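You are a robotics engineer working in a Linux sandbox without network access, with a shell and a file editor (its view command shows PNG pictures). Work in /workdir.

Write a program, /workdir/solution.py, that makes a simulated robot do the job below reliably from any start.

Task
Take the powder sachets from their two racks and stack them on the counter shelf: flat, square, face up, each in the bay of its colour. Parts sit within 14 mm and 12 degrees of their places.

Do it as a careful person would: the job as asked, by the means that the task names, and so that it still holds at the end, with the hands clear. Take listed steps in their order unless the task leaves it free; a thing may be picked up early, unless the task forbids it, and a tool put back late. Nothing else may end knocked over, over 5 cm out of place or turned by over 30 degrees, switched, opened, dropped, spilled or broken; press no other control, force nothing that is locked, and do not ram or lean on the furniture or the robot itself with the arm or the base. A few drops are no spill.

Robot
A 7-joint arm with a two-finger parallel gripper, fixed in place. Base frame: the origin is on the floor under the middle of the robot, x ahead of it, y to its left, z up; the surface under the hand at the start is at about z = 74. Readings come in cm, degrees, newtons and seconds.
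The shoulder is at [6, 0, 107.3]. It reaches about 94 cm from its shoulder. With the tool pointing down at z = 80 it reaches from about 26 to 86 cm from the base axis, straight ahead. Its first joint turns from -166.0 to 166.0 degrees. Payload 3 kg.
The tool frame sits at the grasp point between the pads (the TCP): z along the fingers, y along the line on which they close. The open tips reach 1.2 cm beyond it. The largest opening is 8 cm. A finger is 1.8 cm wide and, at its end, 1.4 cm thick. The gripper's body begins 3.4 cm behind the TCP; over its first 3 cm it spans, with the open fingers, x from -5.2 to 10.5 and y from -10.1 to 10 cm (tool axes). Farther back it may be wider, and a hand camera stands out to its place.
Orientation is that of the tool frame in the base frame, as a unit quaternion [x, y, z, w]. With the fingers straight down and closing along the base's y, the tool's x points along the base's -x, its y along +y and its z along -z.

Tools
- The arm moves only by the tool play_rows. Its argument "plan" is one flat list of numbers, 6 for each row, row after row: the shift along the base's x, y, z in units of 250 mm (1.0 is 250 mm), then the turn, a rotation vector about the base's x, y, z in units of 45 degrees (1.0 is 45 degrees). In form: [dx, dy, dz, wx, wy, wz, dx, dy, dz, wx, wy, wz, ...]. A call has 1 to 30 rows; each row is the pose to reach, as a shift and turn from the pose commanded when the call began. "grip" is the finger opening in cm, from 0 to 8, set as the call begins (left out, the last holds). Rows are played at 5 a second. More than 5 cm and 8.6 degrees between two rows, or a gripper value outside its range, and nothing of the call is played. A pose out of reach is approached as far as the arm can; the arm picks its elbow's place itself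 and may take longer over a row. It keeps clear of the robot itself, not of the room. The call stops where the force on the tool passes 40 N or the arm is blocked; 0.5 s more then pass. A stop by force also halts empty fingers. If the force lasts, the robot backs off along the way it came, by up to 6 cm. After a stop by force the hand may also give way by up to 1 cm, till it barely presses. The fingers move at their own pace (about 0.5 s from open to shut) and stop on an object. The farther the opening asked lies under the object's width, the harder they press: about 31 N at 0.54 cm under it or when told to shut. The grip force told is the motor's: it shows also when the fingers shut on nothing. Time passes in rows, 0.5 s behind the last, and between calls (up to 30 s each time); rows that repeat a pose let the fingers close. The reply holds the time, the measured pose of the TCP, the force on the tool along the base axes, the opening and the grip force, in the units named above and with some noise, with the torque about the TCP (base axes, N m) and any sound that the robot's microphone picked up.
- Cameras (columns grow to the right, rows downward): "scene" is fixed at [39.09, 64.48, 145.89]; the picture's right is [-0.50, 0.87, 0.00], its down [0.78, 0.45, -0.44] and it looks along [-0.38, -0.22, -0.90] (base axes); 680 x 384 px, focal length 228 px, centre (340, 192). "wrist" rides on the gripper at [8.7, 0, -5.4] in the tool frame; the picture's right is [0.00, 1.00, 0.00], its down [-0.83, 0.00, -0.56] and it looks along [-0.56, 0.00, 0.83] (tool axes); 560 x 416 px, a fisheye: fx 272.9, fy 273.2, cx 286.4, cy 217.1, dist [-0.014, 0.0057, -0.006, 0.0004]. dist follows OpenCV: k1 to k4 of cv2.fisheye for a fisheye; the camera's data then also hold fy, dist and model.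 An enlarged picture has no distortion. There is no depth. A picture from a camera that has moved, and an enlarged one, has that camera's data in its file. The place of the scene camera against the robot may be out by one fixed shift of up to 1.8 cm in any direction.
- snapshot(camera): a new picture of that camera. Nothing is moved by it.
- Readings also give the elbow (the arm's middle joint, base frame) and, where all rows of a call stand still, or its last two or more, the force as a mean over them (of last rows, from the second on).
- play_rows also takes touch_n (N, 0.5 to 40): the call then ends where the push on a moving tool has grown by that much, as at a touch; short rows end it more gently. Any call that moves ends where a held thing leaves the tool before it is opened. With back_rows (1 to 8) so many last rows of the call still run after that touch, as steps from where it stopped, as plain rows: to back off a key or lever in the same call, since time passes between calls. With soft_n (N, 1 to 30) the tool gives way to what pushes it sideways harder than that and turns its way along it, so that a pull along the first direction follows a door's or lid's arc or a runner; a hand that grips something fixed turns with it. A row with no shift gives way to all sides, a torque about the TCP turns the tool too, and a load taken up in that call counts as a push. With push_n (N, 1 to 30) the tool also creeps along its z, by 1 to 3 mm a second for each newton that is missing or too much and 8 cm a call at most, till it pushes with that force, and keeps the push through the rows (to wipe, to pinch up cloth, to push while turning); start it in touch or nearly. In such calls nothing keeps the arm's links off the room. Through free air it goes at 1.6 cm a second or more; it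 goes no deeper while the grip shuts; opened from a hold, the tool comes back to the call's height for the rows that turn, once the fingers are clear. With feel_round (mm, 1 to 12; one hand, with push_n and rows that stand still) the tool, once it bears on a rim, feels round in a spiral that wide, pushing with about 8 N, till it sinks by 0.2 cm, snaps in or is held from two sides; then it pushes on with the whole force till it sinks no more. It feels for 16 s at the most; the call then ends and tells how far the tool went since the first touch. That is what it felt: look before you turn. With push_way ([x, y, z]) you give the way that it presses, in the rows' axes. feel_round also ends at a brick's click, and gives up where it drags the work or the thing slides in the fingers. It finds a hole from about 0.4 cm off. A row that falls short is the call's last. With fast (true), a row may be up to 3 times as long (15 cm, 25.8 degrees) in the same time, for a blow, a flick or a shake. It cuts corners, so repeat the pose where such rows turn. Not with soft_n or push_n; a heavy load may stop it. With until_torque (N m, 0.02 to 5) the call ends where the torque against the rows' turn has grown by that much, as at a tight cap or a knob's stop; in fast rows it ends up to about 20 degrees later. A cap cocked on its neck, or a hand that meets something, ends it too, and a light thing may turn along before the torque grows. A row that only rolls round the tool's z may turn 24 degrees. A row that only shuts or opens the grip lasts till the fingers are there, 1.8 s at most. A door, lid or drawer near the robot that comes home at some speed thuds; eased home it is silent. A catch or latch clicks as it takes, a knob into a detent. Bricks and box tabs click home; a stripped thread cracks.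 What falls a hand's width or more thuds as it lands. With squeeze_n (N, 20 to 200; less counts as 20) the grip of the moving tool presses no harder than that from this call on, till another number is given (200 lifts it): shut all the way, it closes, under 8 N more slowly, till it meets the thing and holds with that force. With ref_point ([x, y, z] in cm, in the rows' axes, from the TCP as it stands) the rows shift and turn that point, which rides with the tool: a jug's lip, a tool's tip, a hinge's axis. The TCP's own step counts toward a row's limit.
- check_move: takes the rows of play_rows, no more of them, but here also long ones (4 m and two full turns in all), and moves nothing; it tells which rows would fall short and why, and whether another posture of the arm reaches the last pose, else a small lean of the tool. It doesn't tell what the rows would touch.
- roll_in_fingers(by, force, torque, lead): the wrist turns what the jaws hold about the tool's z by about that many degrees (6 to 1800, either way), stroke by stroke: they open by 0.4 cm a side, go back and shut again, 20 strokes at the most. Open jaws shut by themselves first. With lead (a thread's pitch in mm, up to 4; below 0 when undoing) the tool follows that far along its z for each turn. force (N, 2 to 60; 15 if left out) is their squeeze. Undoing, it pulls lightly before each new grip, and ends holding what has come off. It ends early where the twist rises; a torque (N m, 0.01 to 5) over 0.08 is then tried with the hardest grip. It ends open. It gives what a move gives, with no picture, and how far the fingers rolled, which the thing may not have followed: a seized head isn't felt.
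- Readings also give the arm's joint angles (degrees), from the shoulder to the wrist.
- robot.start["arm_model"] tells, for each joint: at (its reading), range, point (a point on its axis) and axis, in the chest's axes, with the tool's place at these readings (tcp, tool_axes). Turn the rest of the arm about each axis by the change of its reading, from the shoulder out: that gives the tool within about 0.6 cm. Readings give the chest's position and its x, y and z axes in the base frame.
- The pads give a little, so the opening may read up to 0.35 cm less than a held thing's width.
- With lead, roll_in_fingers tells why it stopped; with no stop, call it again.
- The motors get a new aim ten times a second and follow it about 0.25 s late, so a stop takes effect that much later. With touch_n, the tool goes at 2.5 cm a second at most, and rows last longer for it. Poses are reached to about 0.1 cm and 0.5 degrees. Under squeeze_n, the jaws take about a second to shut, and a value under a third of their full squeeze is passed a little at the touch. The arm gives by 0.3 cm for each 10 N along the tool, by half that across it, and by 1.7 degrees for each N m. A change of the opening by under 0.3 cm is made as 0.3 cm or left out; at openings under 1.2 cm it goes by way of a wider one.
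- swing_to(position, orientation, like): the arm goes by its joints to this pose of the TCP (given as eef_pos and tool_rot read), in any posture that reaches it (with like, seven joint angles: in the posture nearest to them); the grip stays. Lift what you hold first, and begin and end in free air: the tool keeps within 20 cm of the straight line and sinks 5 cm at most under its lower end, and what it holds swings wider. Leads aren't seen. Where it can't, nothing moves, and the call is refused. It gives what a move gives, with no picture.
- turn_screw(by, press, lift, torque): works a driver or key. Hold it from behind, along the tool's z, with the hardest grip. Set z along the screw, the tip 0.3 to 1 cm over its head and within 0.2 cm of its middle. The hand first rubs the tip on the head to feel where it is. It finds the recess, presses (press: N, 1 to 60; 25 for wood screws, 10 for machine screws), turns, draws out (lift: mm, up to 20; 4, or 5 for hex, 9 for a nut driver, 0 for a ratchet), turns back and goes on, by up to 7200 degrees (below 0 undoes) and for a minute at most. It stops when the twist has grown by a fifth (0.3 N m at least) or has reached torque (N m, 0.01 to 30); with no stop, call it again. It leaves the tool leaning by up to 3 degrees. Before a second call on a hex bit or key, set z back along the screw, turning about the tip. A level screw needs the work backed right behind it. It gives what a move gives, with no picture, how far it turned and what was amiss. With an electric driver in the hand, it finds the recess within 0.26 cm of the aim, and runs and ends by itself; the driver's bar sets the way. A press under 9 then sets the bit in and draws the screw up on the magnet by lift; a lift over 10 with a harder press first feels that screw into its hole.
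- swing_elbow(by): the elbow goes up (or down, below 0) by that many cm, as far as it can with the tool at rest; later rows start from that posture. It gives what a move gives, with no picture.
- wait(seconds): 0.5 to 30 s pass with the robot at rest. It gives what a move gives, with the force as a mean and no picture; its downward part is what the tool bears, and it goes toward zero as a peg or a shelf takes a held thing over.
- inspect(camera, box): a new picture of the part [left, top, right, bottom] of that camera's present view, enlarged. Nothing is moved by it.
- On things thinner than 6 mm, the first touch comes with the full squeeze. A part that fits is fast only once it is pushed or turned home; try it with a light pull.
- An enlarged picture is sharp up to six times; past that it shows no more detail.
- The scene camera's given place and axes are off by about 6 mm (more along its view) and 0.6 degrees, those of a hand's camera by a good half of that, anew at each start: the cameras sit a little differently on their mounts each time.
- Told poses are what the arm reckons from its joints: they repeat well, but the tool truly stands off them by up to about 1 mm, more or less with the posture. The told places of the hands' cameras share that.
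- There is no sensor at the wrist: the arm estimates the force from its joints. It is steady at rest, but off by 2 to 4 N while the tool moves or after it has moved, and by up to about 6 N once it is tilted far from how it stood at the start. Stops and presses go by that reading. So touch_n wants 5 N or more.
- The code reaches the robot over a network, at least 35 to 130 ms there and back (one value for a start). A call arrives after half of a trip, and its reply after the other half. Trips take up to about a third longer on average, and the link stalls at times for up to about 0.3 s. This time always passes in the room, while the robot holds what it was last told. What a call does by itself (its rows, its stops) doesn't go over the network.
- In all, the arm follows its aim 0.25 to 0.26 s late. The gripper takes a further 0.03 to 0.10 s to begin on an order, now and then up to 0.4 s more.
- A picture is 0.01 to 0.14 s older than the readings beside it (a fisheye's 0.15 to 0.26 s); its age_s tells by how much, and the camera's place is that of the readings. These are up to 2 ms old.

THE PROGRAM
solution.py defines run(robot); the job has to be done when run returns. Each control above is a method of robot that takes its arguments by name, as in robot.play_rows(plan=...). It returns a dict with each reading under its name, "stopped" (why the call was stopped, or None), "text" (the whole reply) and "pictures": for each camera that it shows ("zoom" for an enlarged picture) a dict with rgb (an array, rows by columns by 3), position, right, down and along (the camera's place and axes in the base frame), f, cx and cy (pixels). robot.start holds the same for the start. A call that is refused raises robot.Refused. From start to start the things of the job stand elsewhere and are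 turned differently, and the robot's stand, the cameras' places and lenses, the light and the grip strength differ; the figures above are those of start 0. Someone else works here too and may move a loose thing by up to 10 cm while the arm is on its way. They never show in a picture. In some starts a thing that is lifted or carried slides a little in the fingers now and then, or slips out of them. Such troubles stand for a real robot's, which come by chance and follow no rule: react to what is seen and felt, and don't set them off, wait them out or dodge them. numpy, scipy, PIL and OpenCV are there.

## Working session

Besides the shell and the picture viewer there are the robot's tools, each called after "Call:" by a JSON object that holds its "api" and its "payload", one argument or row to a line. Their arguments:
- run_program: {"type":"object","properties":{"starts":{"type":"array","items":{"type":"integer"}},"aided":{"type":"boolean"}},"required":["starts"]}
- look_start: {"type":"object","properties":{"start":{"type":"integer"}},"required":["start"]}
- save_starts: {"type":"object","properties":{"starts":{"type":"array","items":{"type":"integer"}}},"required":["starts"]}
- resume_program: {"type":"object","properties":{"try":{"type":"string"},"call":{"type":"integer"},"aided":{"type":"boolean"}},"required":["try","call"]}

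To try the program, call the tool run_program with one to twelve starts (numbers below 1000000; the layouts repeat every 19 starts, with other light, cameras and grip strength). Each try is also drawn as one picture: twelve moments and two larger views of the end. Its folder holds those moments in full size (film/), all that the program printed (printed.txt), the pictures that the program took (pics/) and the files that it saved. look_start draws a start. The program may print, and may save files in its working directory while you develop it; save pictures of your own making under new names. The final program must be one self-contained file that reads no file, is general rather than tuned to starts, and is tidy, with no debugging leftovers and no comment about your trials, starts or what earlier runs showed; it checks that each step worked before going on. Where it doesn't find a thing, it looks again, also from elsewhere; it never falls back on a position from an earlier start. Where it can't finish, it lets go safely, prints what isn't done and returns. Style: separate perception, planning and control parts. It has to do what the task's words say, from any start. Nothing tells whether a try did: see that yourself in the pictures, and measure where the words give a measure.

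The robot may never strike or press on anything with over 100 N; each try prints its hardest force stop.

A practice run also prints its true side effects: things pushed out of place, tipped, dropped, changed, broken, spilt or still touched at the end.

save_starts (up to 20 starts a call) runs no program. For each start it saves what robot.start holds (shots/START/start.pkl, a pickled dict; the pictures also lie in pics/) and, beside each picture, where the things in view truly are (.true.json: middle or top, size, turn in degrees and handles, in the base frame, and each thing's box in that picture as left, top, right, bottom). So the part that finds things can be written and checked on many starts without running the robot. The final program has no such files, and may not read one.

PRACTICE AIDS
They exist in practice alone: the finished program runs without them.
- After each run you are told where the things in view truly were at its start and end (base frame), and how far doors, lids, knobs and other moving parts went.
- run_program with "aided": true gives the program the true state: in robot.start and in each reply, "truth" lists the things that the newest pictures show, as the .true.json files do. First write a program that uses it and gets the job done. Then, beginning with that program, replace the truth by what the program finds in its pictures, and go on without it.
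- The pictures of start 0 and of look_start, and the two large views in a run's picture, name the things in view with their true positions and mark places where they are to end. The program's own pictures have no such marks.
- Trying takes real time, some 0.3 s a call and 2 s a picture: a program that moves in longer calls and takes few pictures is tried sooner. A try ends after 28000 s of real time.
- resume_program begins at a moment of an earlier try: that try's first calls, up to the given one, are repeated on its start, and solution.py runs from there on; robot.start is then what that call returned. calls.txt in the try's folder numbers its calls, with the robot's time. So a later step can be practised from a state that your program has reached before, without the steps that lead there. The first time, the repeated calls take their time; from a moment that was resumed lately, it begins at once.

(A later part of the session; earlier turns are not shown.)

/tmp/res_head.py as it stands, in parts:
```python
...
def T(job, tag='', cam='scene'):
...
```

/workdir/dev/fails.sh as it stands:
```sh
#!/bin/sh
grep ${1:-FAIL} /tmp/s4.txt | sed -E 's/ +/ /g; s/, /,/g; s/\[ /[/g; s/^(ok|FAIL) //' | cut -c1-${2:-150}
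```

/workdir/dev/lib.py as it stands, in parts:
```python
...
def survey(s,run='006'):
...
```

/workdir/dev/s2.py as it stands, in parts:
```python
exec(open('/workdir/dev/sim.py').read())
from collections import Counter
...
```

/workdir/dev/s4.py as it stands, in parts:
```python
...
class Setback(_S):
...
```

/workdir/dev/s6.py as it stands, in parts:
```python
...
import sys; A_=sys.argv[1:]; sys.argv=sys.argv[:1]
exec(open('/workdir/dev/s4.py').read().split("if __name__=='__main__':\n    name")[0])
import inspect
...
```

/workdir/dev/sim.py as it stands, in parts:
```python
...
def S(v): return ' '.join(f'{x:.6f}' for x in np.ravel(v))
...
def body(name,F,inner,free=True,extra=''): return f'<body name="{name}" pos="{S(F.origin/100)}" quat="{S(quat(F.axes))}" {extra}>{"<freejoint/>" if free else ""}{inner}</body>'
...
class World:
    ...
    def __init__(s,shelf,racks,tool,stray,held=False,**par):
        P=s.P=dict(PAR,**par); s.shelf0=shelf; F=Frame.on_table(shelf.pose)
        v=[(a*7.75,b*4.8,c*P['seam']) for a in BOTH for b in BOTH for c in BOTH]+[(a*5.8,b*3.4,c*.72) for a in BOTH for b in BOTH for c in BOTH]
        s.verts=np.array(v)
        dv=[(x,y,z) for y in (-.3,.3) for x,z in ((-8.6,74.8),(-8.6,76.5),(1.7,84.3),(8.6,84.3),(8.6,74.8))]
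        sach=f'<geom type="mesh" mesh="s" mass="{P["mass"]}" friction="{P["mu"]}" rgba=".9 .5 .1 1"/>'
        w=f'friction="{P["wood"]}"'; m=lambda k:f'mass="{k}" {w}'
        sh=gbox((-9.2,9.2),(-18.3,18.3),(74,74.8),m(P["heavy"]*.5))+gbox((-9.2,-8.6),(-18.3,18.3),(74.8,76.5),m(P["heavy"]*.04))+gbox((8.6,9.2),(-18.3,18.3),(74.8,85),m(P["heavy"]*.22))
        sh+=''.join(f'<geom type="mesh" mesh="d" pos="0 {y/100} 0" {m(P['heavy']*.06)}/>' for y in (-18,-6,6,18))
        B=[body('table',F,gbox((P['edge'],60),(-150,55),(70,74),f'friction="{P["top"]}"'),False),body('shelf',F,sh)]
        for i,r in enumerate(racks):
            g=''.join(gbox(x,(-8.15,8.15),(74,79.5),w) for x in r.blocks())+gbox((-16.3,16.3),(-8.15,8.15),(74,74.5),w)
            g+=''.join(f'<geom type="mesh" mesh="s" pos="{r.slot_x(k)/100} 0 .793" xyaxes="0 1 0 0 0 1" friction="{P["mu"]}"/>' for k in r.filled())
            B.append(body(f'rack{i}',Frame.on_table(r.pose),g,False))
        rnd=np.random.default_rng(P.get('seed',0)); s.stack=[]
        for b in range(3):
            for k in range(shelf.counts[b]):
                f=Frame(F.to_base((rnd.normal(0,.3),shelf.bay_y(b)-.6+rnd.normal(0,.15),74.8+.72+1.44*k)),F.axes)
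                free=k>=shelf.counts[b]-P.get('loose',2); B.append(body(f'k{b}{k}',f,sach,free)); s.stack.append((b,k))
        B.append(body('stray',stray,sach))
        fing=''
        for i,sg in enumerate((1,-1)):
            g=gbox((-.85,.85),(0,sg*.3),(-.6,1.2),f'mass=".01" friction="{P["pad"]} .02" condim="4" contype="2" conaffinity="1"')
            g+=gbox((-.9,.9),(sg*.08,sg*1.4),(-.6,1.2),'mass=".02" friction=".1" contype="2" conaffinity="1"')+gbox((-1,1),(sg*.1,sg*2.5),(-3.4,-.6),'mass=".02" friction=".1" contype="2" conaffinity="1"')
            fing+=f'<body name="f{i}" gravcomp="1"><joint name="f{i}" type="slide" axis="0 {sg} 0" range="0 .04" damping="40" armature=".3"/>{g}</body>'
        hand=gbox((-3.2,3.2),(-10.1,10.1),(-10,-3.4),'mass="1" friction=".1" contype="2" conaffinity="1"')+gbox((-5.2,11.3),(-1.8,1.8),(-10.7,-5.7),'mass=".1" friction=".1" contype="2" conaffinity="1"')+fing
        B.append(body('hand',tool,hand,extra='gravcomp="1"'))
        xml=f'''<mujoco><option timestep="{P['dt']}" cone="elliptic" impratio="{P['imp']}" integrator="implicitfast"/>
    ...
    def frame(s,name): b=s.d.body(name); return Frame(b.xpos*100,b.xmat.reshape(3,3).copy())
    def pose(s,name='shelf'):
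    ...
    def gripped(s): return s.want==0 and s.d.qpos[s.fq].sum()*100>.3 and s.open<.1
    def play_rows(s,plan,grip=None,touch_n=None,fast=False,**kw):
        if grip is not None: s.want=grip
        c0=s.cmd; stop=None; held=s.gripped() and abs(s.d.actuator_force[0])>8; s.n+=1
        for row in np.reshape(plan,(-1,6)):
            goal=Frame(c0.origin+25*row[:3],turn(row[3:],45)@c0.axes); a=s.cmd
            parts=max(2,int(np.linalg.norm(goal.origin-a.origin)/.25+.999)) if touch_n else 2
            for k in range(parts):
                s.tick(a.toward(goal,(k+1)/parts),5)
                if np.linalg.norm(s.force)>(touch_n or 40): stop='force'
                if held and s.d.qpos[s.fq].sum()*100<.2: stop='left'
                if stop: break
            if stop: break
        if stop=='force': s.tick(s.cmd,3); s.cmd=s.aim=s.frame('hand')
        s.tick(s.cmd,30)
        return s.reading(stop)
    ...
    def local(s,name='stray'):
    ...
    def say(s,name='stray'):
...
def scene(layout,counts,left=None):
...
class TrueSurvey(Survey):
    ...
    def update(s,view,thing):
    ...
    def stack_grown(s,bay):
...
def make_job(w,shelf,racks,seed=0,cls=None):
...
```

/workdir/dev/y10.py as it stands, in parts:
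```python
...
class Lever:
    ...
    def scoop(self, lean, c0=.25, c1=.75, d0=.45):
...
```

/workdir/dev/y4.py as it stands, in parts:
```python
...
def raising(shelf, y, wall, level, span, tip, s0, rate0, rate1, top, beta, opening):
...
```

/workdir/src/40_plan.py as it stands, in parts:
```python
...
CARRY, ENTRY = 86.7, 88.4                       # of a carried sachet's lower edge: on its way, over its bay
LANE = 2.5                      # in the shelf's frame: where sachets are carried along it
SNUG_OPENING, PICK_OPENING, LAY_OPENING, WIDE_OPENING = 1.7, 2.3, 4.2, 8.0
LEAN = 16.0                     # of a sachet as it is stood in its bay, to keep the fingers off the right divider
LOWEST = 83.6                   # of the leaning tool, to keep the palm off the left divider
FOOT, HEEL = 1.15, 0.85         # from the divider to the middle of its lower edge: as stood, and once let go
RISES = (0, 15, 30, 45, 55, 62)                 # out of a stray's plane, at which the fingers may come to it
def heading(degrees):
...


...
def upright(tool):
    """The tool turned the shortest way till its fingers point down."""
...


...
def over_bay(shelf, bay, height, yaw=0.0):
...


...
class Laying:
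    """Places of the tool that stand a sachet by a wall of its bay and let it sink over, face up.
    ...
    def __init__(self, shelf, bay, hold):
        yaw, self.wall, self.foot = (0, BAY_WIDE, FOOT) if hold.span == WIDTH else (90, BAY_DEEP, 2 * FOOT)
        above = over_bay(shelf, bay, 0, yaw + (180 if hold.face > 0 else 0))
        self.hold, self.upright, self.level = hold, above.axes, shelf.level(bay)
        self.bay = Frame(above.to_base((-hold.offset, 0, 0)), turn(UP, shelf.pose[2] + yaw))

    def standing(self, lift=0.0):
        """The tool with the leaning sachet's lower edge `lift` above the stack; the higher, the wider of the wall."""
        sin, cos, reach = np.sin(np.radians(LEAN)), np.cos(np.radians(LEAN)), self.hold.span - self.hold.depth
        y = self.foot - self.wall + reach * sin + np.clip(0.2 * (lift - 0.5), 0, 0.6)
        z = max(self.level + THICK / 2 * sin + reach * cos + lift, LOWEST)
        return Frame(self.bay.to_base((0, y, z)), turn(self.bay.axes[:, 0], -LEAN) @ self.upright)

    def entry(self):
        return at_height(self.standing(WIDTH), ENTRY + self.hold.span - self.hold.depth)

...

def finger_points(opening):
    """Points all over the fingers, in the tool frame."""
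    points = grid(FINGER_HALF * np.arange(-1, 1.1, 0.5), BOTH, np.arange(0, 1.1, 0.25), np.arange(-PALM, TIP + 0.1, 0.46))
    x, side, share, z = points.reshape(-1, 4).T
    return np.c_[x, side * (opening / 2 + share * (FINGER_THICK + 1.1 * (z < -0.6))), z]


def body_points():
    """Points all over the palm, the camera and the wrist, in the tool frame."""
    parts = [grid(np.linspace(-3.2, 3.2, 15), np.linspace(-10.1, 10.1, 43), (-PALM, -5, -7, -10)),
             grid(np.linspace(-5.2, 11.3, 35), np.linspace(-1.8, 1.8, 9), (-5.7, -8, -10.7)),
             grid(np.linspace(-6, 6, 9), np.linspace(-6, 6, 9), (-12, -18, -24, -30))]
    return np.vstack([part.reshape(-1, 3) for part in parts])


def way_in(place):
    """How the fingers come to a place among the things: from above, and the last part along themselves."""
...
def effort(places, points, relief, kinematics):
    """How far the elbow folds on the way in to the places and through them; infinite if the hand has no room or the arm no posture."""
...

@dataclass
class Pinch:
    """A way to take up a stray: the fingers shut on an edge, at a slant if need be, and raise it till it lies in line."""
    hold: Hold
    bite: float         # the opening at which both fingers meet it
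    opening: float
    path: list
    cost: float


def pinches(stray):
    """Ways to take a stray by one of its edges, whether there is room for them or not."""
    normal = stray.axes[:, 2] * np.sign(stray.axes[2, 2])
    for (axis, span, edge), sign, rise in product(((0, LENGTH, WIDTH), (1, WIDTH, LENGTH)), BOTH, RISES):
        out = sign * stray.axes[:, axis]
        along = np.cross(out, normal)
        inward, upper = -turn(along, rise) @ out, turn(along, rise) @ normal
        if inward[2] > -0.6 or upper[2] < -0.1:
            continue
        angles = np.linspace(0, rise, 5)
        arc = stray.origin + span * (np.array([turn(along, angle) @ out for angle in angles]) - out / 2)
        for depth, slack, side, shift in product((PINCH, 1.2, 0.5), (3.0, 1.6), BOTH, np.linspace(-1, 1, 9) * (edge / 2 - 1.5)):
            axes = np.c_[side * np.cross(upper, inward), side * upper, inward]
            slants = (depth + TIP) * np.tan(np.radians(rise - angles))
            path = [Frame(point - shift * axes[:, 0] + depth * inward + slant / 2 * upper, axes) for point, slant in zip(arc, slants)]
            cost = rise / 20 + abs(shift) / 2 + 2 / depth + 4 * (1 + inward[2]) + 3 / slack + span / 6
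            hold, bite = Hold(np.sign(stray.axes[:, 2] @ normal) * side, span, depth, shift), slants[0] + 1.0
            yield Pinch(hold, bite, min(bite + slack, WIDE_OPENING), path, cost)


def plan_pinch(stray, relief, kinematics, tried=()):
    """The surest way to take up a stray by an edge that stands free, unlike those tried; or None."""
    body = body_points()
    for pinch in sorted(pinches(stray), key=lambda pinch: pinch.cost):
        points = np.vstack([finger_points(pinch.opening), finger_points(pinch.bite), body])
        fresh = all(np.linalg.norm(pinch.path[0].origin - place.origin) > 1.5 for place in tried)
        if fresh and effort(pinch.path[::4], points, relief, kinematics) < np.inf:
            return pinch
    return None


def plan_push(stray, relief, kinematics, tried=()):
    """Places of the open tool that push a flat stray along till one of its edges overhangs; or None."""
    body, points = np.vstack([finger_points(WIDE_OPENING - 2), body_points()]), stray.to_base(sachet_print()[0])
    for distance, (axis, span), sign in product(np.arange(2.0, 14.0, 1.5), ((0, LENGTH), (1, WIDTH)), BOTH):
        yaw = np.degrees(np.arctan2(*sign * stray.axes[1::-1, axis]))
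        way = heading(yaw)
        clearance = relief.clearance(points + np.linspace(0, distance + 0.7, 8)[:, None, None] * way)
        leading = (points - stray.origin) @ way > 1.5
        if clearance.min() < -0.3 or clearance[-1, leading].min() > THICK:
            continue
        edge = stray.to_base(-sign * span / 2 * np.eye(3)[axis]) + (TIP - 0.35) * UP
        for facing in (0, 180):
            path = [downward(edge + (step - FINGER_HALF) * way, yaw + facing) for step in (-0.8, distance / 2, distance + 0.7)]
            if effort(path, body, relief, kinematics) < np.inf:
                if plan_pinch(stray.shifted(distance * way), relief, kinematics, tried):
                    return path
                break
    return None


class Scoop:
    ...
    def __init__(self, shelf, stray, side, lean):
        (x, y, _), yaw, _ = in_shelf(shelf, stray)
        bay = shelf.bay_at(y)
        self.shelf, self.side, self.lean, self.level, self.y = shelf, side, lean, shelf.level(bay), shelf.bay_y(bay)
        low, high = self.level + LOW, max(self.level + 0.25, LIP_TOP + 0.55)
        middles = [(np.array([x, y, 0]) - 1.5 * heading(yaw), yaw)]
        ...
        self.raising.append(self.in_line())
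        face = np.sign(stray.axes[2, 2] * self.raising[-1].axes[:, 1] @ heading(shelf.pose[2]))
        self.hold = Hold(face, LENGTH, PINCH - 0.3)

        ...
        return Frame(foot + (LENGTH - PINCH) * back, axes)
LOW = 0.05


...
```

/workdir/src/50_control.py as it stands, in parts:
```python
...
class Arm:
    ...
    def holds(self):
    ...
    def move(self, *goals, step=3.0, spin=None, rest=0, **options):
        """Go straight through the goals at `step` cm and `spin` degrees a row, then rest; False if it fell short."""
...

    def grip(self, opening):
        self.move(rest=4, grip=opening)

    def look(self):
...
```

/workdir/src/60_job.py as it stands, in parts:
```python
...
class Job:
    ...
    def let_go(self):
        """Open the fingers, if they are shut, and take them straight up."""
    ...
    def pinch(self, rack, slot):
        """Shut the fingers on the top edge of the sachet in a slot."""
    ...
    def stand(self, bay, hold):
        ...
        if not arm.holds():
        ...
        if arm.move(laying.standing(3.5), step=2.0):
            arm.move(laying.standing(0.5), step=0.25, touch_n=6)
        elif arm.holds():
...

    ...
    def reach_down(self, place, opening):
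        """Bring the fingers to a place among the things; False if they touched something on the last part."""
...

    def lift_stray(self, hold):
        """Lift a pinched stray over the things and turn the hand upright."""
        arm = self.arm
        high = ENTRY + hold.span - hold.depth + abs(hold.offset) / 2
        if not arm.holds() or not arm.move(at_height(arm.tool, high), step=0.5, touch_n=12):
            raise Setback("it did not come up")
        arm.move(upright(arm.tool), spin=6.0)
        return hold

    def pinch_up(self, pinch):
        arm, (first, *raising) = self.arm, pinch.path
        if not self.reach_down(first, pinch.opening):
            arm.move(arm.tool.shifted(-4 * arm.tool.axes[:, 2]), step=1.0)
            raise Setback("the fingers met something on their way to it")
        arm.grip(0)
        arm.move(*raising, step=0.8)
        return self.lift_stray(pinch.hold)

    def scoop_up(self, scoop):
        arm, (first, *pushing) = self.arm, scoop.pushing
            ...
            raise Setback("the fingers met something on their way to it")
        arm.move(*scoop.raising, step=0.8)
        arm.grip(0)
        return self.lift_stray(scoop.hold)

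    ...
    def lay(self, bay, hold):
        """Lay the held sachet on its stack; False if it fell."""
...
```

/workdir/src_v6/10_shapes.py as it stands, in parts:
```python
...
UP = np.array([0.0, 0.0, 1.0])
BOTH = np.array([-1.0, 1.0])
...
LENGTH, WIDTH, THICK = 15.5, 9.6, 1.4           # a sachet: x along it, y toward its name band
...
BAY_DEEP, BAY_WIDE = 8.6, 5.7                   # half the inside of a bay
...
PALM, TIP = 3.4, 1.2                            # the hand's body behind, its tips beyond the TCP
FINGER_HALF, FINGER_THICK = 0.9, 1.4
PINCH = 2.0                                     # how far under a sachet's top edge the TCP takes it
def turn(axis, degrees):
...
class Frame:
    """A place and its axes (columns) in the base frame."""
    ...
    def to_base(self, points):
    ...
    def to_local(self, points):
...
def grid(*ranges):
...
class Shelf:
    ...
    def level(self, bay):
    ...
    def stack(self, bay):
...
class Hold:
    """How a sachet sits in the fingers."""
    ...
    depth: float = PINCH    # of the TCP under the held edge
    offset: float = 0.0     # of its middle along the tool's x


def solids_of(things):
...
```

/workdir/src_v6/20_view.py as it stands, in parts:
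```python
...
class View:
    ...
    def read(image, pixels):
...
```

```bash
cd /workdir && cat > dev/ed.py <<'E'
class F:
    def __init__(s,n):
        import glob; s.p=glob.glob(f'/workdir/src/{n}*')[0] if n[0].isdigit() else n; s.t=open(s.p).read()
    def __enter__(s): return s
    def __exit__(s,e,*a):
        if not e: open(s.p,'w').write(s.t)
    def rep(s,a,b):
        assert s.t.count(a)==1,(s.t.count(a),a); s.t=s.t.replace(a,b)
    def cut(s,a,b,new=''):
        i=s.t.index(a); j=s.t.index(b,i); s.t=s.t[:i]+new+s.t[j:]
E
python3 - <<'E'
exec(open('dev/ed.py').read())
with F('10') as f:
    f.rep("    offset: float = 0.0     # of its middle along the tool's x\n","    offset: float = 0.0     # of its middle along the tool's x\n    doubt: float = 0.0      # by how much the depth may be greater\n")
with F('40') as f:
    f.rep("(90, BAY_DEEP, 2 * FOOT)","(90, BAY_DEEP, SHORT_FOOT)")
    f.rep("RISES =","SHORT_FOOT = 3.6                # from the back wall, so that a short edge is stood clear of the stack's bevel\nRISES =")
    f.cut("def finger_points","def body_points",'''def finger_points(opening, least):
    """Points all over the room that the fingers take as they shut from the opening to the least, in the tool frame."""
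    points = grid(FINGER_HALF * np.arange(-1, 1.1, 0.5), BOTH, np.linspace(0, 1, 9), np.arange(-PALM, TIP + 0.1, 0.46))
    x, side, share, z = points.reshape(-1, 4).T
    return np.c_[x, side * ((1 - share) * least / 2 + share * (opening / 2 + FINGER_THICK + 0.9 * (z < -0.6))), z]


''')
    f.cut("@dataclass\nclass Pinch","def plan_pinch",'''@dataclass
class Pinch:
    """A way to take up a stray by an edge; if the fingers shut on it at a slant, it turns into line as it is lifted."""
    hold: Hold
    place: Frame
    bite: float         # the opening at which both fingers meet it
    opening: float
    cost: float


def pinches(stray):
    """Ways to take a stray by one of its edges, whether there is room for them or not."""
    normal = stray.axes[:, 2] * np.sign(stray.axes[2, 2])
    for (axis, span, edge), sign, rise in product(((0, LENGTH, WIDTH), (1, WIDTH, LENGTH)), BOTH, RISES):
        out = sign * stray.axes[:, axis]
        along = np.cross(out, normal)
        inward, upper = -turn(along, rise) @ out, turn(along, rise) @ normal
        if inward[2] > -0.6 or upper[2] < -0.1:
            continue
        for depth, slack, side, offset in product((PINCH, 1.2, 0.5), (3.0, 1.6), BOTH, np.linspace(-1, 1, 9) * (edge / 2 - 1.2)):
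            axes = np.c_[side * np.cross(upper, inward), side * upper, inward]
            slant = (depth + TIP) * np.tan(np.radians(rise))
            place = Frame(stray.origin + span / 2 * out - offset * axes[:, 0] + depth * inward + slant / 2 * upper, axes)
            hold = Hold(np.sign(stray.axes[:, 2] @ normal) * side, span, depth, offset, doubt=1.0)
            cost = rise / 20 + abs(offset) / 2 + 2 / depth + 4 * (1 + inward[2]) + 3 / slack + span / 6
            yield Pinch(hold, place, slant + 1.0, min(slant + 1.0 + slack, WIDE_OPENING), cost)


''')
    f.rep("np.vstack([finger_points(pinch.opening), finger_points(pinch.bite), body])","np.vstack([finger_points(pinch.opening, pinch.bite - 0.6), body])")
    f.rep("pinch.path[0].origin","pinch.place.origin")
    f.rep("effort(pinch.path[::4],","effort([pinch.place],")
    f.rep("finger_points(WIDE_OPENING - 2)","finger_points(PUSH_OPENING, PUSH_OPENING)")
    f.rep("SNUG_OPENING, PICK_OPENING, LAY_OPENING, WIDE_OPENING = 1.7, 2.3, 4.2, 8.0","SNUG_OPENING, PICK_OPENING, LAY_OPENING, PUSH_OPENING, WIDE_OPENING = 1.7, 2.3, 4.2, 5.0, 8.0")
    f.rep("Hold(face, LENGTH, PINCH - 0.3)","Hold(face, LENGTH, doubt=1.5)")
with F('50') as f:
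    f.rep("""    def grip(self, opening):
        self.move(rest=4, grip=opening)
""","""    def grip(self, opening, **options):
        self.move(rest=4, grip=opening, **options)
""")
with F('60') as f:
    f.rep("laying.standing(0.5), step","laying.standing(0.5 - hold.doubt), step")
    f.cut("    def lift_stray(","    def scoop_up",'''    def lift_stray(self, hold):
        """Shut the fingers on a stray's edge, gently till it has turned into line; lift it, and turn the hand upright."""
        arm = self.arm
        arm.grip(0, squeeze_n=20)
        high = ENTRY + hold.span - hold.depth + abs(hold.offset) / 2
        lifted = any(arm.rise(high, step=0.6) for _ in range(2))
        arm.grip(0, squeeze_n=200)
        if not lifted or not arm.holds():
            raise Setback("it did not come up")
        arm.move(upright(arm.tool), spin=6.0)
        return hold

    def pinch_up(self, pinch):
        if not self.reach_down(pinch.place, pinch.opening):
            self.arm.move(way_in(self.arm.tool)[1], step=1.0)
            raise Setback("the fingers met something on their way to it")
        return self.lift_stray(pinch.hold)

''')
    f.rep("        arm.move(*scoop.raising, step=0.8)\n        arm.grip(0)\n","        arm.move(*scoop.raising, step=0.8)\n")
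    f.rep("WIDE_OPENING - 2","PUSH_OPENING")
    f.rep("pinch.path[0]","pinch.place")
with F('/workdir/dev/sim.py') as f:
    f.rep("fast=False,**kw):\n","fast=False,squeeze_n=None,**kw):\n        if squeeze_n: s.m.actuator_forcerange[:]=np.array([-1,1])*min(35,squeeze_n*1.1)\n")
E
export OMP_NUM_THREADS=1 OPENBLAS_NUM_THREADS=1; (time timeout 570 python3 dev/s4.py R "range(100)" bayflat,racktop,steep,tilted) 2>&1 | tail -5; dev/fails.sh
```

```text
R lost time 0.710 of 2.86 peak 49 cpu 4.6 | bayflat 19/24 racktop 3/6 steep 43/52 tilted 8/11

real	3m39.837s
user	7m0.769s
sys	0m0.545s
3 bayflat k[1,0,0] b2 [0.4 -12.2 75.5] y3 s0 dn -> [0.4 -12.2 75.5] y3 s0 dn F0 !NOPLAN
4 bayflat k[6,6,4] b2 [-0.6 -11.8 81.3] y-6 s0 dn -> [5.5 -12. 82.1] y-0 s69 up F5 scoop !miss P0S2 laid P0S2 laid P0S2 laid P0S2 laid P0S2 laid P0S2 
33 bayflat k[5,1,1] b0 [0.5 12. 82.7] y-1 s0 dn -> [6.4 12.5 82.3] y-0 s75 up F8 scoop !miss P0S2 laid P0S2 laid P0S2 laid P0S2 laid P0S2 laid P0S2 la
69 bayflat k[6,3,1] b1 [-0.2 -0.6 79.9] y2 s0 dn -> [1.2 -0.4 78.4] y0 s19 up F29 scoop !miss P0S2 laid P15S2 laid P62S1 laid !NOPLAN
70 bayflat k[4,1,1] b0 [0.1 -11.3 77. ] y0 s0 dn -> [-19.8 13.7 74.7] y-40 s0 up F18 scoop laid !NOPLAN
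66 racktop k[6,6,4] b2 [0.1 26.1 81.5] y74 s29 up -> [-20.4 -13.3 74.7] y38 s0 up F16 P55S2 laid !NOPLAN
80 racktop k[6,6,1] b2 [2.6 -30.3 80.2] y-89 s0 dn -> [2.6 -30.3 80.2] y-89 s0 dn F0 !NOPLAN
82 racktop k[6,6,5] b2 [-2.2 24.4 80.2] y13 s0 up -> [-18.4 -10.5 74.7] y4 s0 up F13 P55S0 fell !NOPLAN
1 steep k[6,2,1] b1 [2.9 33.2 82.1] y83 s36 dn -> [2.9 33.2 82.1] y83 s36 dn F0 !NOPLAN
6 steep k[6,2,1] b1 [5.1 21.8 77.6] y-1 s46 up -> [5.1 21.8 77.6] y-1 s46 up F0 !NOPLAN
7 steep k[6,4,1] b1 [-0.9 -11. 81.3] y26 s36 dn -> [-17.7 -0.9 74.7] y-86 s0 up F30 P55S2 laid !NOPLAN
16 steep k[6,3,1] b1 [14. -30.7 79.3] y88 s90 up -> [14. -30.7 79.3] y88 s90 up F0 !NOPLAN
50 steep k[6,6,2] b2 [-0.7 -22.1 77.3] y0 s41 up -> [-0.7 -22.1 77.3] y0 s41 up F0 !NOPLAN
60 steep k[3,1,1] b0 [4.5 -34.8 82.9] y85 s43 dn -> [-0.1 7.4 79.6] y0 s85 up F32 P45L0 fell P0L1 laid P15L1 laid P15L1 laid P0L1 laid P0L1 laid !AGAI
72 steep k[6,6,3] b2 [2.7 22.4 83.5] y47 s52 up -> [-0.3 -16.6 79.6] y-0 s84 up F16 P30L2 laid P0L1 laid P0L2 laid P0L1 laid P0L2 laid P0L1 laid !AGAI
91 steep k[3,1,1] b0 [0.4 0.5 81.4] y16 s36 dn -> [0.4 0.5 81.4] y16 s36 dn F0 !NOPLAN
95 steep k[6,2,1] b1 [3.1 32.6 79.3] y83 s90 dn -> [3.1 32.6 79.3] y83 s90 dn F9 P0L2 !met !NOPLAN
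17 tilted k[6,6,3] b2 [1.2 5.8 84.9] y-29 s14 up -> [-16.8 -15.3 74.7] y-81 s0 up F42 P62L0 !miss P55S2 laid !NOPLAN
18 tilted k[5,1,1] b0 [2.6 -20.6 84.9] y-2 s8 up -> [-0.4 7. 79.6] y-0 s90 up F37 P55L2 !miss P15L0 !miss P15L2 laid P0L1 laid P0L1 laid P0L1 laid P0L
81 tilted k[5,1,1] b0 [0.6 12.2 83.9] y14 s11 dn -> [0.8 11.5 79.8] y1 s0 up F49 scoop !miss push ! scoop !miss scoop !miss scoop !miss scoop fell sco
```

```bash
cd /workdir && export OMP_NUM_THREADS=1 OPENBLAS_NUM_THREADS=1; python3 dev/s6.py 4:26 70:17 66:14 72:22 | sed -E 's/ +/ /g' | grep -v reach_down
```

```text
== 4 [6, 6, 4] 2 [ -0.6 -11.8 81.3] y-6 s0 dn
 scoop_up [ -3.4 -12. 82.8] g8.0 F0 | [ 0.7 -12.2 81.3] y-2 s0 dn
 scoop_up [ 3.8 -11.9 92.5] g8.0 F0 | [ 4.5 -11.7 84. ] y3 s60 dn
 lift_stray [ 3.9 -11.9 92.5] g0.0 F0 | [ 5.9 -11.5 82.2] y-0 s71 dn
 <genexpr> [ 3.9 -11.9 101.9] g0.0 F0 | [ 5.6 -11.6 82.1] y0 s69 dn
 lift_stray [ 3.9 -11.9 101.9] g0.0 F0 | [ 5.6 -11.6 82.1] y0 s69 dn
 !miss let_go [ 3.9 -11.9 101.9] g2.3 F0 | [ 5.6 -11.6 82.1] y0 s69 dn
 lift_stray [ 3.6 -11.5 87.9] g1.4 F3 | [ 5.6 -11.6 82.2] y-0 s70 dn
 <genexpr> [ 3.6 -11.6 101.8] g1.4 F1 | [ 5.8 -11.5 96.1] y-2 s69 dn
 lift_stray [ 3.6 -11.6 101.8] g1.4 F1 | [ 5.8 -11.5 96.1] y-2 s69 dn
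 lift_stray [ 3.6 -11.6 101.8] g1.4 F1 | [ 3.6 -11.6 95.7] y-86 s90 dn
 stand [ 0.7 -12. 101.9] g1.4 F1 | [ 2.4 -11.9 96. ] y3 s74 up
 stand [ 0.7 -12. 97.3] g1.4 F1 | [ 2.4 -12. 91.4] y3 s74 up
 stand [ 1.3 -12. 93.3] g1.4 F2 | [ 3. -12. 87.4] y2 s74 up
 tip_over [ 1.3 -12. 93.2] g2.3 F0 | [ 5.5 -12.6 82.1] y-0 s68 up
 tip_over [ 0.5 -12. 93.6] g2.3 F0 | [ 5.5 -12.6 82.1] y-0 s68 up
 tip_over [ -3.6 -12. 89.3] g4.2 F0 | [ 5.5 -12.6 82.1] y0 s68 up
 let_go [ -3.6 -12. 96. ] g4.2 F0 | [ 5.5 -12.6 82.1] y0 s68 up
 lift_stray [ 3.3 -13. 87.6] g1.4 F2 | [ 5.5 -12.6 82.1] y0 s68 up
 <genexpr> [ 3.3 -13. 101.9] g1.4 F1 | [ 5.6 -12.6 96.4] y-1 s67 up
 lift_stray [ 3.3 -13. 101.9] g1.4 F1 | [ 5.6 -12.6 96.4] y-1 s67 up
== 70 [4, 1, 1] 0 [ 0.1 -11.3 77. ] y0 s0 dn
 scoop_up [ -3.4 -12. 78.5] g8.0 F0 | [ 0.8 -11.2 77. ] y1 s0 dn
 scoop_up [ 3.5 -12. 88.1] g8.0 F0 | [ 4. -11.1 81.7] y-0 s55 dn
 lift_stray [ 3.5 -12. 88.2] g1.4 F2 | [ 5.7 -11.1 82.2] y-0 s70 dn
 <genexpr> [ 3.4 -12. 101.8] g1.4 F1 | [ 5.6 -11.1 95.9] y-1 s70 dn
 lift_stray [ 3.4 -12. 101.9] g1.4 F1 | [ 5.6 -11.1 95.9] y-1 s70 dn
 lift_stray [ 3.4 -12. 101.9] g1.4 F1 | [ 3.5 -11. 95.5] y76 s90 dn
 stand [ 0. 12.1 101.9] g1.4 F1 | [ 1.8 11. 95.8] y-4 s74 up
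 stand [ 0.5 12.1 97.7] g1.4 F18 | [ 2.3 11. 91.6] y-5 s73 up
 stand [ 0.6 12. 97.6] g1.4 F2 force | [ 2.4 10.9 91.6] y-8 s73 up
 tip_over [ 0.6 12. 97.5] g2.3 F0 | [-19.8 13.7 74.7] y-40 s0 up
 tip_over [ 0.4 12. 93.6] g2.3 F0 | [-19.8 13.7 74.7] y-40 s0 up
 tip_over [-3.6 12. 89.3] g4.2 F0 | [-19.8 13.7 74.7] y-40 s0 up
 let_go [-3.6 12. 96. ] g4.2 F0 | [-19.8 13.7 74.7] y-40 s0 up
== 66 [6, 6, 4] 2 [ 0.1 26.1 81.5] y74 s29 up
 lift_stray [ 0.9 30.4 83.6] g5.4 F16 | [ 0.1 26.3 81.2] y77 s25 up
 <genexpr> [ 0.9 30.4 101. ] g1.4 F1 | [ 0.9 29.9 94.2] y70 s86 up
 <genexpr> [ 0.9 30.4 101.6] g1.4 F1 | [ 0.9 29.9 94.8] y70 s86 up
 lift_stray [ 0.9 30.4 101.6] g1.4 F1 | [ 0.9 29.9 94.8] y69 s86 up
 lift_stray [ 0.9 30.4 101.6] g1.4 F1 | [ 1.5 30.3 94.9] y-13 s90 up
 stand [ 0.7 -11.8 101.9] g1.4 F1 | [ 2.5 -11.2 95.4] y12 s74 up
 stand [ 0.6 -12.2 97.6] g1.4 F12 | [ 2.8 -11.4 91.3] y14 s70 up
 stand [ 0.6 -12.2 97.5] g1.4 F1 force | [ 2.9 -11.4 91.2] y14 s69 up
 tip_over [ 0.6 -12.1 97.5] g2.3 F0 | [ 2.1 -13.6 89.4] y38 s76 up
 tip_over [ 0.5 -12.1 93.6] g2.3 F0 | [-20.4 -13.3 74.7] y38 s0 up
 tip_over [ -3.6 -12.1 89.3] g4.2 F0 | [-20.4 -13.3 74.7] y38 s0 up
 let_go [ -3.6 -12.1 96. ] g4.2 F0 | [-20.4 -13.3 74.7] y38 s0 up
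== 72 [6, 6, 3] 2 [ 2.7 22.4 83.5] y47 s52 up
 lift_stray [ 3.9 23.1 85.6] g2.2 F15 | [ 2.4 22.8 83.8] y49 s60 up
 <genexpr> [ 4.1 23.6 96.5] g1.4 F1 | [ 3. 22.8 94.9] y48 s80 up
 lift_stray [ 4.1 23.6 96.5] g1.4 F1 | [ 3.1 22.9 94.9] y48 s80 up
 lift_stray [ 4.1 23.6 96.5] g1.4 F1 | [ 3.2 22.7 95. ] y48 s90 up
 stand [ -2.1 -12.5 96. ] g1.4 F1 | [ -0.8 -12.9 94.5] y1 s74 up
 stand [ -1.7 -13.8 90.2] g1.4 F1 | [ -0.4 -14.2 88.7] y1 s74 up
 stand [ -1.7 -14.4 86.1] g1.4 F1 | [ -0.4 -14.8 84.7] y1 s74 up
 tip_over [ -1.7 -14.4 86.1] g2.3 F0 | [ -0.3 -16.5 79.6] y0 s84 up
 tip_over [ -1.7 -12.8 87.2] g2.3 F0 | [ -0.3 -16.5 79.6] y0 s84 up
 tip_over [ -1.7 -10.6 84.9] g4.2 F0 | [ -0.3 -16.5 79.6] y0 s84 up
 let_go [ -1.7 -10.6 96. ] g4.2 F0 | [ -0.3 -16.5 79.6] y0 s84 up
 lift_stray [ -3.6 -16.4 83. ] g1.4 F0 | [ -0.3 -16.7 79.6] y0 s86 up
 <genexpr> [ -3.6 -16.4 98.4] g1.4 F1 | [ -0.3 -16.7 95. ] y0 s86 up
 lift_stray [ -3.6 -16.4 98.4] g1.4 F1 | [ -0.3 -16.7 95. ] y0 s86 up
 lift_stray [ -3.6 -16.4 98.4] g1.4 F1 | [ -0.3 -16.4 95.1] y0 s90 up
 stand [ -3.3 -13.6 96.8] g1.4 F1 | [ -0. -14.5 93.5] y0 s74 up
 stand [ -3.3 -13.6 91. ] g1.4 F1 | [ -0. -14.5 87.7] y0 s74 up
 stand [ -3.3 -14.2 86.9] g1.4 F1 | [ -0. -15.1 83.6] y0 s74 up
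```

```bash
cd /workdir && python3 - <<'E'
exec(open('dev/ed.py').read())
with F('/workdir/dev/sim.py') as f:
    f.rep("free=k>=shelf.counts[b]-P.get('loose',2); B.append(body(f'k{b}{k}',f,sach,free)); s.stack.append((b,k))",
          "free=k>=shelf.counts[b]-P.get('loose',2); s.stack.append((b,k))\n                if free: B.append(body(f'k{b}{k}',f,sach))\n                else: sh+=sach.replace('type=',f'pos=\"{S(F.to_local(f.origin)/100)}\" type=')\n        B[1]=body('shelf',F,sh)")
with F('40') as f:
    f.rep("Hold(face, LENGTH, doubt=1.5)","Hold(face, LENGTH, offset=np.clip(y - self.y, -0.6, 0.6) * self.raising[-1].axes[:, 0] @ heading(shelf.pose[2] + 90), doubt=1.5)")
    f.cut("        yaw, self.wall, self.foot =","    def entry(",'''        yaw, self.wall, self.foot, self.lean = (0, BAY_WIDE, FOOT, LEAN) if hold.span == WIDTH else (90, BAY_DEEP, SHORT_FOOT, SHORT_LEAN)
        above = over_bay(shelf, bay, 0, yaw + (180 if hold.face > 0 else 0))
        self.hold, self.upright, self.level = hold, above.axes, shelf.level(bay)
        self.bay = Frame(above.to_base((-hold.offset, 0, 0)), turn(UP, shelf.pose[2] + yaw))

    def standing(self, lift=0.0):
        """The tool with the leaning sachet's lower edge `lift` above the stack; the higher, the wider of the wall."""
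        sin, cos, reach = np.sin(np.radians(self.lean)), np.cos(np.radians(self.lean)), self.hold.span - self.hold.depth
        y = self.foot - self.wall + reach * sin + np.clip(0.2 * (lift - 0.5), 0, 0.6)
        z = max(self.level + THICK / 2 * sin + reach * cos + lift, LOWEST)
        return Frame(self.bay.to_base((0, y, z)), turn(self.bay.axes[:, 0], -self.lean) @ self.upright)

''')
    f.rep("RISES =","SHORT_LEAN = 8.0\nRISES =")
with F('60') as f:
    f.rep("lifted = any(arm.rise(high, step=0.6) for _ in range(2))","lifted = arm.rise(high, step=0.6) or arm.rise(high, step=0.6)")
E
cat > dev/s7.py <<'E'
# laying from a given hold, with errors
exec(open('/workdir/dev/sim.py').read())
from multiprocessing import Pool
from collections import Counter
def one(a):
    k,span,seed,par=a; globals().update(par); rnd=np.random.default_rng(seed)
    shelf,racks=scene(0,(1,k,1)); hold=Hold(1,span,2.0,0.,1.5); L=Laying(shelf,1,hold); T=L.entry()
    d=2.0+rnd.uniform(-.4,1.); off=rnd.normal(0,ERR); rot=turn((0,1,0),rnd.normal(0,ERR*4))
    R=rot@(np.array([[0,1,0],[0,0,1],[1,0,0]]) if span==LENGTH else np.array([[-1,0,0],[0,0,1],[0,1,0]]))
    st=Frame(T.to_base(rot@(off,0,span/2-d)),T.axes@R)
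    w=World(shelf,racks,T,st,held=True,nokin=0,mu=rnd.uniform(.25,.33),seed=seed,loose=3); job=make_job(w,shelf,racks,seed)
    try: r=job.lay(1,hold)
    except Setback as e: return 'blocked',w.say()
    job.let_go(); c,yaw,slope,up=w.local()
    return ('ok' if job.survey.stack_grown(1) else 'out' if c[0]<-5 else 'steep' if slope>45 else 'jam' if slope>8 else 'other'),w.say(),c[0]
if __name__=='__main__':
  with Pool(2) as p:
    for par in eval(sys.argv[1]):
        par={'ERR':.25,'SPAN':LENGTH,**par}; R=p.map(one,[(k,par['SPAN'],10*k+s,par) for k in range(6) for s in range(5)])
        print(par,dict(Counter(r[0] for r in R)),''.join(r[0][0].replace('o','.') if r[0]!='out' else 'X' for r in R),'x',np.percentile([r[2] for r in R if r[0]=='ok'] or [0],(0,50,100)).round(1),flush=True)
E
export OMP_NUM_THREADS=1 OPENBLAS_NUM_THREADS=1; time python3 dev/s7.py "[dict(SHORT_LEAN=l,SHORT_FOOT=f) for l in (4,8,16,30) for f in (2.3,3.6,5)]"
```

```text
{'ERR': 0.25, 'SPAN': 15.5, 'SHORT_LEAN': 4, 'SHORT_FOOT': 2.3} {'ok': 20, 'steep': 9, 'jam': 1} ...............s..s.ssssjsss.. x [-0.4  0.5  0.8]
{'ERR': 0.25, 'SPAN': 15.5, 'SHORT_LEAN': 4, 'SHORT_FOOT': 3.6} {'ok': 30} .............................. x [-0.3  0.4  0.6]
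{'ERR': 0.25, 'SPAN': 15.5, 'SHORT_LEAN': 4, 'SHORT_FOOT': 5} {'ok': 30} .............................. x [-0.   0.5  0.7]
{'ERR': 0.25, 'SPAN': 15.5, 'SHORT_LEAN': 8, 'SHORT_FOOT': 2.3} {'ok': 20, 'steep': 10} ...............s..s.ssssssss.. x [-0.2  0.5  0.7]
{'ERR': 0.25, 'SPAN': 15.5, 'SHORT_LEAN': 8, 'SHORT_FOOT': 3.6} {'ok': 30} .............................. x [-0.2  0.4  0.7]
{'ERR': 0.25, 'SPAN': 15.5, 'SHORT_LEAN': 8, 'SHORT_FOOT': 5} {'ok': 30} .............................. x [-0.4  0.4  0.8]
{'ERR': 0.25, 'SPAN': 15.5, 'SHORT_LEAN': 16, 'SHORT_FOOT': 2.3} {'ok': 28, 'steep': 2} ..................s.s......... x [-0.1  0.5  0.7]
{'ERR': 0.25, 'SPAN': 15.5, 'SHORT_LEAN': 16, 'SHORT_FOOT': 3.6} {'ok': 30} .............................. x [-0.   0.4  0.6]
{'ERR': 0.25, 'SPAN': 15.5, 'SHORT_LEAN': 16, 'SHORT_FOOT': 5} {'ok': 30} .............................. x [-0.9  0.5  0.6]
{'ERR': 0.25, 'SPAN': 15.5, 'SHORT_LEAN': 30, 'SHORT_FOOT': 2.3} {'ok': 30} .............................. x [-0.4  0.5  0.6]
{'ERR': 0.25, 'SPAN': 15.5, 'SHORT_LEAN': 30, 'SHORT_FOOT': 3.6} {'ok': 30} .............................. x [-0.3  0.4  0.6]
{'ERR': 0.25, 'SPAN': 15.5, 'SHORT_LEAN': 30, 'SHORT_FOOT': 5} {'ok': 30} .............................. x [-0.4  0.4  0.8]
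real	2m58.142s
user	5m36.059s
sys	0m0.170s
```

```bash
cd /workdir && python3 - <<'E'
exec(open('dev/ed.py').read())
with F('40') as f:
    f.rep("SHORT_LEAN = 8.0\n","SKEW = 0\n")
    f.rep("SHORT_FOOT = 3.6 ","SHORT_FOOT = 4.3 ")
    f.rep("yaw, self.wall, self.foot, self.lean = (0, BAY_WIDE, FOOT, LEAN) if hold.span == WIDTH else (90, BAY_DEEP, SHORT_FOOT, SHORT_LEAN)","yaw, self.wall, self.foot, self.skew = (0, BAY_WIDE, FOOT, 0) if hold.span == WIDTH else (90, BAY_DEEP, SHORT_FOOT, SKEW)")
    f.t=f.t.replace("np.radians(self.lean)), np.cos(np.radians(self.lean))","np.radians(LEAN)), np.cos(np.radians(LEAN))")
    f.rep("turn(self.bay.axes[:, 0], -self.lean) @ self.upright)","turn(self.bay.axes[:, 0], -LEAN) @ turn((0,0,1), np.interp(lift,(0,3.5),(0,self.skew))) @ self.upright)")
E
export OMP_NUM_THREADS=1 OPENBLAS_NUM_THREADS=1; time python3 dev/s7.py "[dict(ERR=e,SKEW=k) for e in (.6,1.) for k in (0,35)]+[dict(ERR=e,SPAN=WIDTH) for e in (.3,.6,1.)]"
```

```text
{'ERR': 0.6, 'SPAN': 15.5, 'SKEW': 0} {'ok': 27, 'steep': 2, 'blocked': 1} ...s..s..b.................... x [-0.   0.5  0.7]
{'ERR': 0.6, 'SPAN': 15.5, 'SKEW': 35} {'ok': 30} .............................. x [0.  0.5 0.8]
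{'ERR': 1.0, 'SPAN': 15.5, 'SKEW': 0} {'ok': 23, 'blocked': 5, 'steep': 2} .b.s.b..sbb.b................. x [-0.3  0.4  0.6]
{'ERR': 1.0, 'SPAN': 15.5, 'SKEW': 35} {'ok': 29, 'blocked': 1} ........b..................... x [-0.   0.5  0.8]
{'ERR': 0.3, 'SPAN': 9.6} {'ok': 27, 'steep': 2, 'jam': 1} .........s...j.s.............. x [-0.7 -0.   0.5]
{'ERR': 0.6, 'SPAN': 9.6} {'ok': 25, 'steep': 2, 'other': 1, 'blocked': 1, 'jam': 1} .....s.s..b.....j............. x [-1.7 -0.   0.7]
{'ERR': 1.0, 'SPAN': 9.6} {'ok': 27, 'blocked': 1, 'jam': 2} .b.......j.........j.......... x [-2.9 -0.2  0.7]
real	1m58.637s
user	3m46.826s
sys	0m0.160s
```

```bash
cd /workdir && python3 - <<'E'
exec(open('dev/ed.py').read())
with F('40') as f:
    f.rep("SKEW = 0\n","SKEW = 35.0                     # at which a short edge enters its bay, to have room on both sides\n")
    f.rep("(0, BAY_WIDE, FOOT, 0)","(0, BAY_WIDE, FOOT + MORE * hold.doubt, 0)")
    f.rep("LOW = 0.05\n","LOW = 0.05; MORE = 0.7\n")
    f.rep("turn((0,0,1), np.interp(lift,(0,3.5),(0,self.skew)))","turn(UP, np.interp(lift, (0, 3.5), (0, self.skew)))")
E
export OMP_NUM_THREADS=1 OPENBLAS_NUM_THREADS=1; python3 dev/s7.py "[dict(ERR=e,SPAN=WIDTH,MORE=m) for e in (.3,.8) for m in (.5,1)]"; timeout 470 python3 dev/s4.py R "range(100)" bayflat,racktop,steep,tilted 2>&1 | tail -5; dev/fails.sh
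```

```text
{'ERR': 0.3, 'SPAN': 9.6, 'MORE': 0.5} {'ok': 30} .............................. x [-0.7 -0.   0.5]
{'ERR': 0.3, 'SPAN': 9.6, 'MORE': 1} {'ok': 30} .............................. x [-0.8 -0.   0.6]
{'ERR': 0.8, 'SPAN': 9.6, 'MORE': 0.5} {'ok': 28, 'steep': 1, 'blocked': 1} .........sb................... x [-2.9 -0.3  0.7]
{'ERR': 0.8, 'SPAN': 9.6, 'MORE': 1} {'ok': 27, 'other': 1, 'steep': 1, 'blocked': 1} .........sb................... x [-2.4 -0.2  0.7]
R lost time 0.301 of 2.85 peak 83 cpu 4.0 | bayflat 22/25 racktop 4/6 steep 46/51 tilted 12/13
3 bayflat k[1,0,0] b2 [0.4 -12.2 75.5] y3 s0 dn -> [0.4 -12.2 75.5] y3 s0 dn F0 !NOPLAN
21 bayflat k[6,6,2] b2 [-0.1 -12.5 78.4] y-2 s0 dn -> [-17.6 -12.9 74.7] y4 s0 up F9 scoop laid !NOPLAN
76 bayflat k[6,6,2] b2 [0.5 -12.4 78.4] y3 s0 dn -> [-16.3 -7.8 75.7] y4 s9 up F7 scoop laid P62L0 !miss !NOPLAN
80 racktop k[6,6,1] b2 [2.6 -30.3 80.2] y-89 s0 dn -> [2.6 -30.3 80.2] y-89 s0 dn F0 !NOPLAN
82 racktop k[6,6,5] b2 [-2.5 24.8 80.2] y10 s0 up -> [-16.6 -24.2 74.7] y36 s0 dn F13 P55S0 fell !NOPLAN
1 steep k[6,2,1] b1 [2.9 33.2 82.1] y83 s36 dn -> [2.9 33.2 82.1] y83 s36 dn F0 !NOPLAN
6 steep k[6,2,1] b1 [5.3 22. 77.6] y-3 s45 up -> [5.3 22. 77.6] y-3 s45 up F0 !NOPLAN
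16 steep k[6,3,1] b1 [14. -30.7 79.3] y88 s90 up -> [14. -30.7 79.3] y88 s90 up F0 !NOPLAN
50 steep k[6,6,2] b2 [4. -22.1 77.3] y0 s41 up -> [4. -22.1 77.3] y0 s41 up F0 !NOPLAN
95 steep k[6,2,1] b1 [3.1 32.6 79.3] y83 s90 dn -> [3.1 32.6 79.3] y83 s90 dn F9 P0L2 !met !NOPLAN
99 tilted k[6,2,1] b1 [-0.6 12. 84.5] y-29 s6 up -> [-29.7 23.7 0.7] y10 s0 dn F14 P62L2 !miss !GONE
```

```bash
cd /workdir && export OMP_NUM_THREADS=1 OPENBLAS_NUM_THREADS=1; dev/fails.sh 'F[4-9][0-9]'; python3 dev/s6.py 21:17 76:17 | sed -E 's/ +/ /g' | grep -v reach_down
```

```text
18 tilted k[5,1,1] b0 [2.6 -20.6 84.9] y-2 s8 up -> [-0.4 11.7 82.7] y-1 s0 up F83 P55L2 !to_the_shelf !to_the_shelf !moved fell P30L1 laid
== 21 [6, 6, 2] 2 [ -0.1 -12.5 78.4] y-2 s0 dn
 scoop_up [ -3.3 -11.9 79.9] g8.0 F1 | [ 0.8 -12.5 78.4] y-1 s0 dn
 scoop_up [ 3.8 -12.2 89.6] g8.0 F0 | [ 4.1 -12.4 83.1] y0 s57 dn
 lift_stray [ 3.8 -12.2 89.7] g1.1 F4 | [ 6.1 -12.4 82.3] y-1 s74 dn
 lift_stray [ 3.8 -12.2 102.1] g0.8 F1 | [ 6.1 -12.4 94.3] y0 s74 dn
 lift_stray [ 3.8 -12.2 102.1] g0.8 F1 | [ 6.2 -12.4 94.2] y0 s74 dn
 lift_stray [ 3.8 -12.2 102.1] g0.7 F1 | [ 3.6 -12.3 93.8] y-22 s88 up
 stand [ -1.2 -12.6 101.9] g0.6 F1 | [ 0.9 -12.8 93.5] y-10 s79 up
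 stand [ -0. -12.6 94.6] g0.5 F6 | [ 1.9 -12.8 86.1] y-13 s81 up
 stand [ -0. -12.6 94.6] g0.5 F2 force | [ 1.9 -12.8 86. ] y-12 s81 up
 tip_over [ 0. -12.6 94.5] g2.3 F0 | [-17.6 -12.9 74.7] y4 s0 up
 tip_over [ 0.6 -12.6 90.7] g2.3 F0 | [-17.6 -12.9 74.7] y4 s0 up
 tip_over [ -3.5 -12.5 86.4] g4.2 F0 | [-17.6 -12.9 74.7] y4 s0 up
 let_go [ -3.5 -12.5 96. ] g4.2 F0 | [-17.6 -12.9 74.7] y4 s0 up
== 76 [6, 6, 2] 2 [ 0.5 -12.4 78.4] y3 s0 dn
 scoop_up [ -3.3 -11.9 79.9] g8.0 F0 | [ 0.8 -12.3 78.4] y0 s0 dn
 scoop_up [ 3.8 -12.1 89.6] g8.0 F0 | [ 4.2 -12.2 82.9] y-0 s57 dn
 lift_stray [ 3.8 -12.1 89.6] g1.2 F1 | [ 6. -12.3 82.5] y-0 s73 dn
 lift_stray [ 3.8 -12.1 102.1] g1.0 F1 | [ 6.1 -12.2 94.7] y0 s74 dn
 lift_stray [ 3.8 -12.1 102.1] g0.9 F1 | [ 6.2 -12.2 94.6] y0 s73 dn
 lift_stray [ 3.8 -12.1 102.1] g0.9 F1 | [ 3.6 -12.1 94.1] y-27 s88 up
 stand [ -1.2 -12.4 101.9] g0.7 F1 | [ 0.9 -12.5 93.8] y-8 s79 up
 stand [ 0. -12.4 94.4] g0.6 F1 | [ 2. -12.6 86.2] y-11 s80 up
 stand [ 0.1 -12.4 94.3] g0.6 F1 force | [ 2. -12.5 86. ] y-8 s80 up
 tip_over [ 0.1 -12.4 94.3] g2.3 F0 | [-15.9 -12.6 76.1] y10 s14 up
 tip_over [ 0.6 -12.4 90.7] g2.3 F0 | [-15.9 -12.6 76.1] y10 s14 up
 tip_over [ -3.5 -12.4 86.4] g4.2 F0 | [-16. -12.7 76.1] y10 s14 up
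 let_go [ -3.5 -12.4 96. ] g4.2 F0 | [-16. -12.7 76.1] y10 s14 up
```

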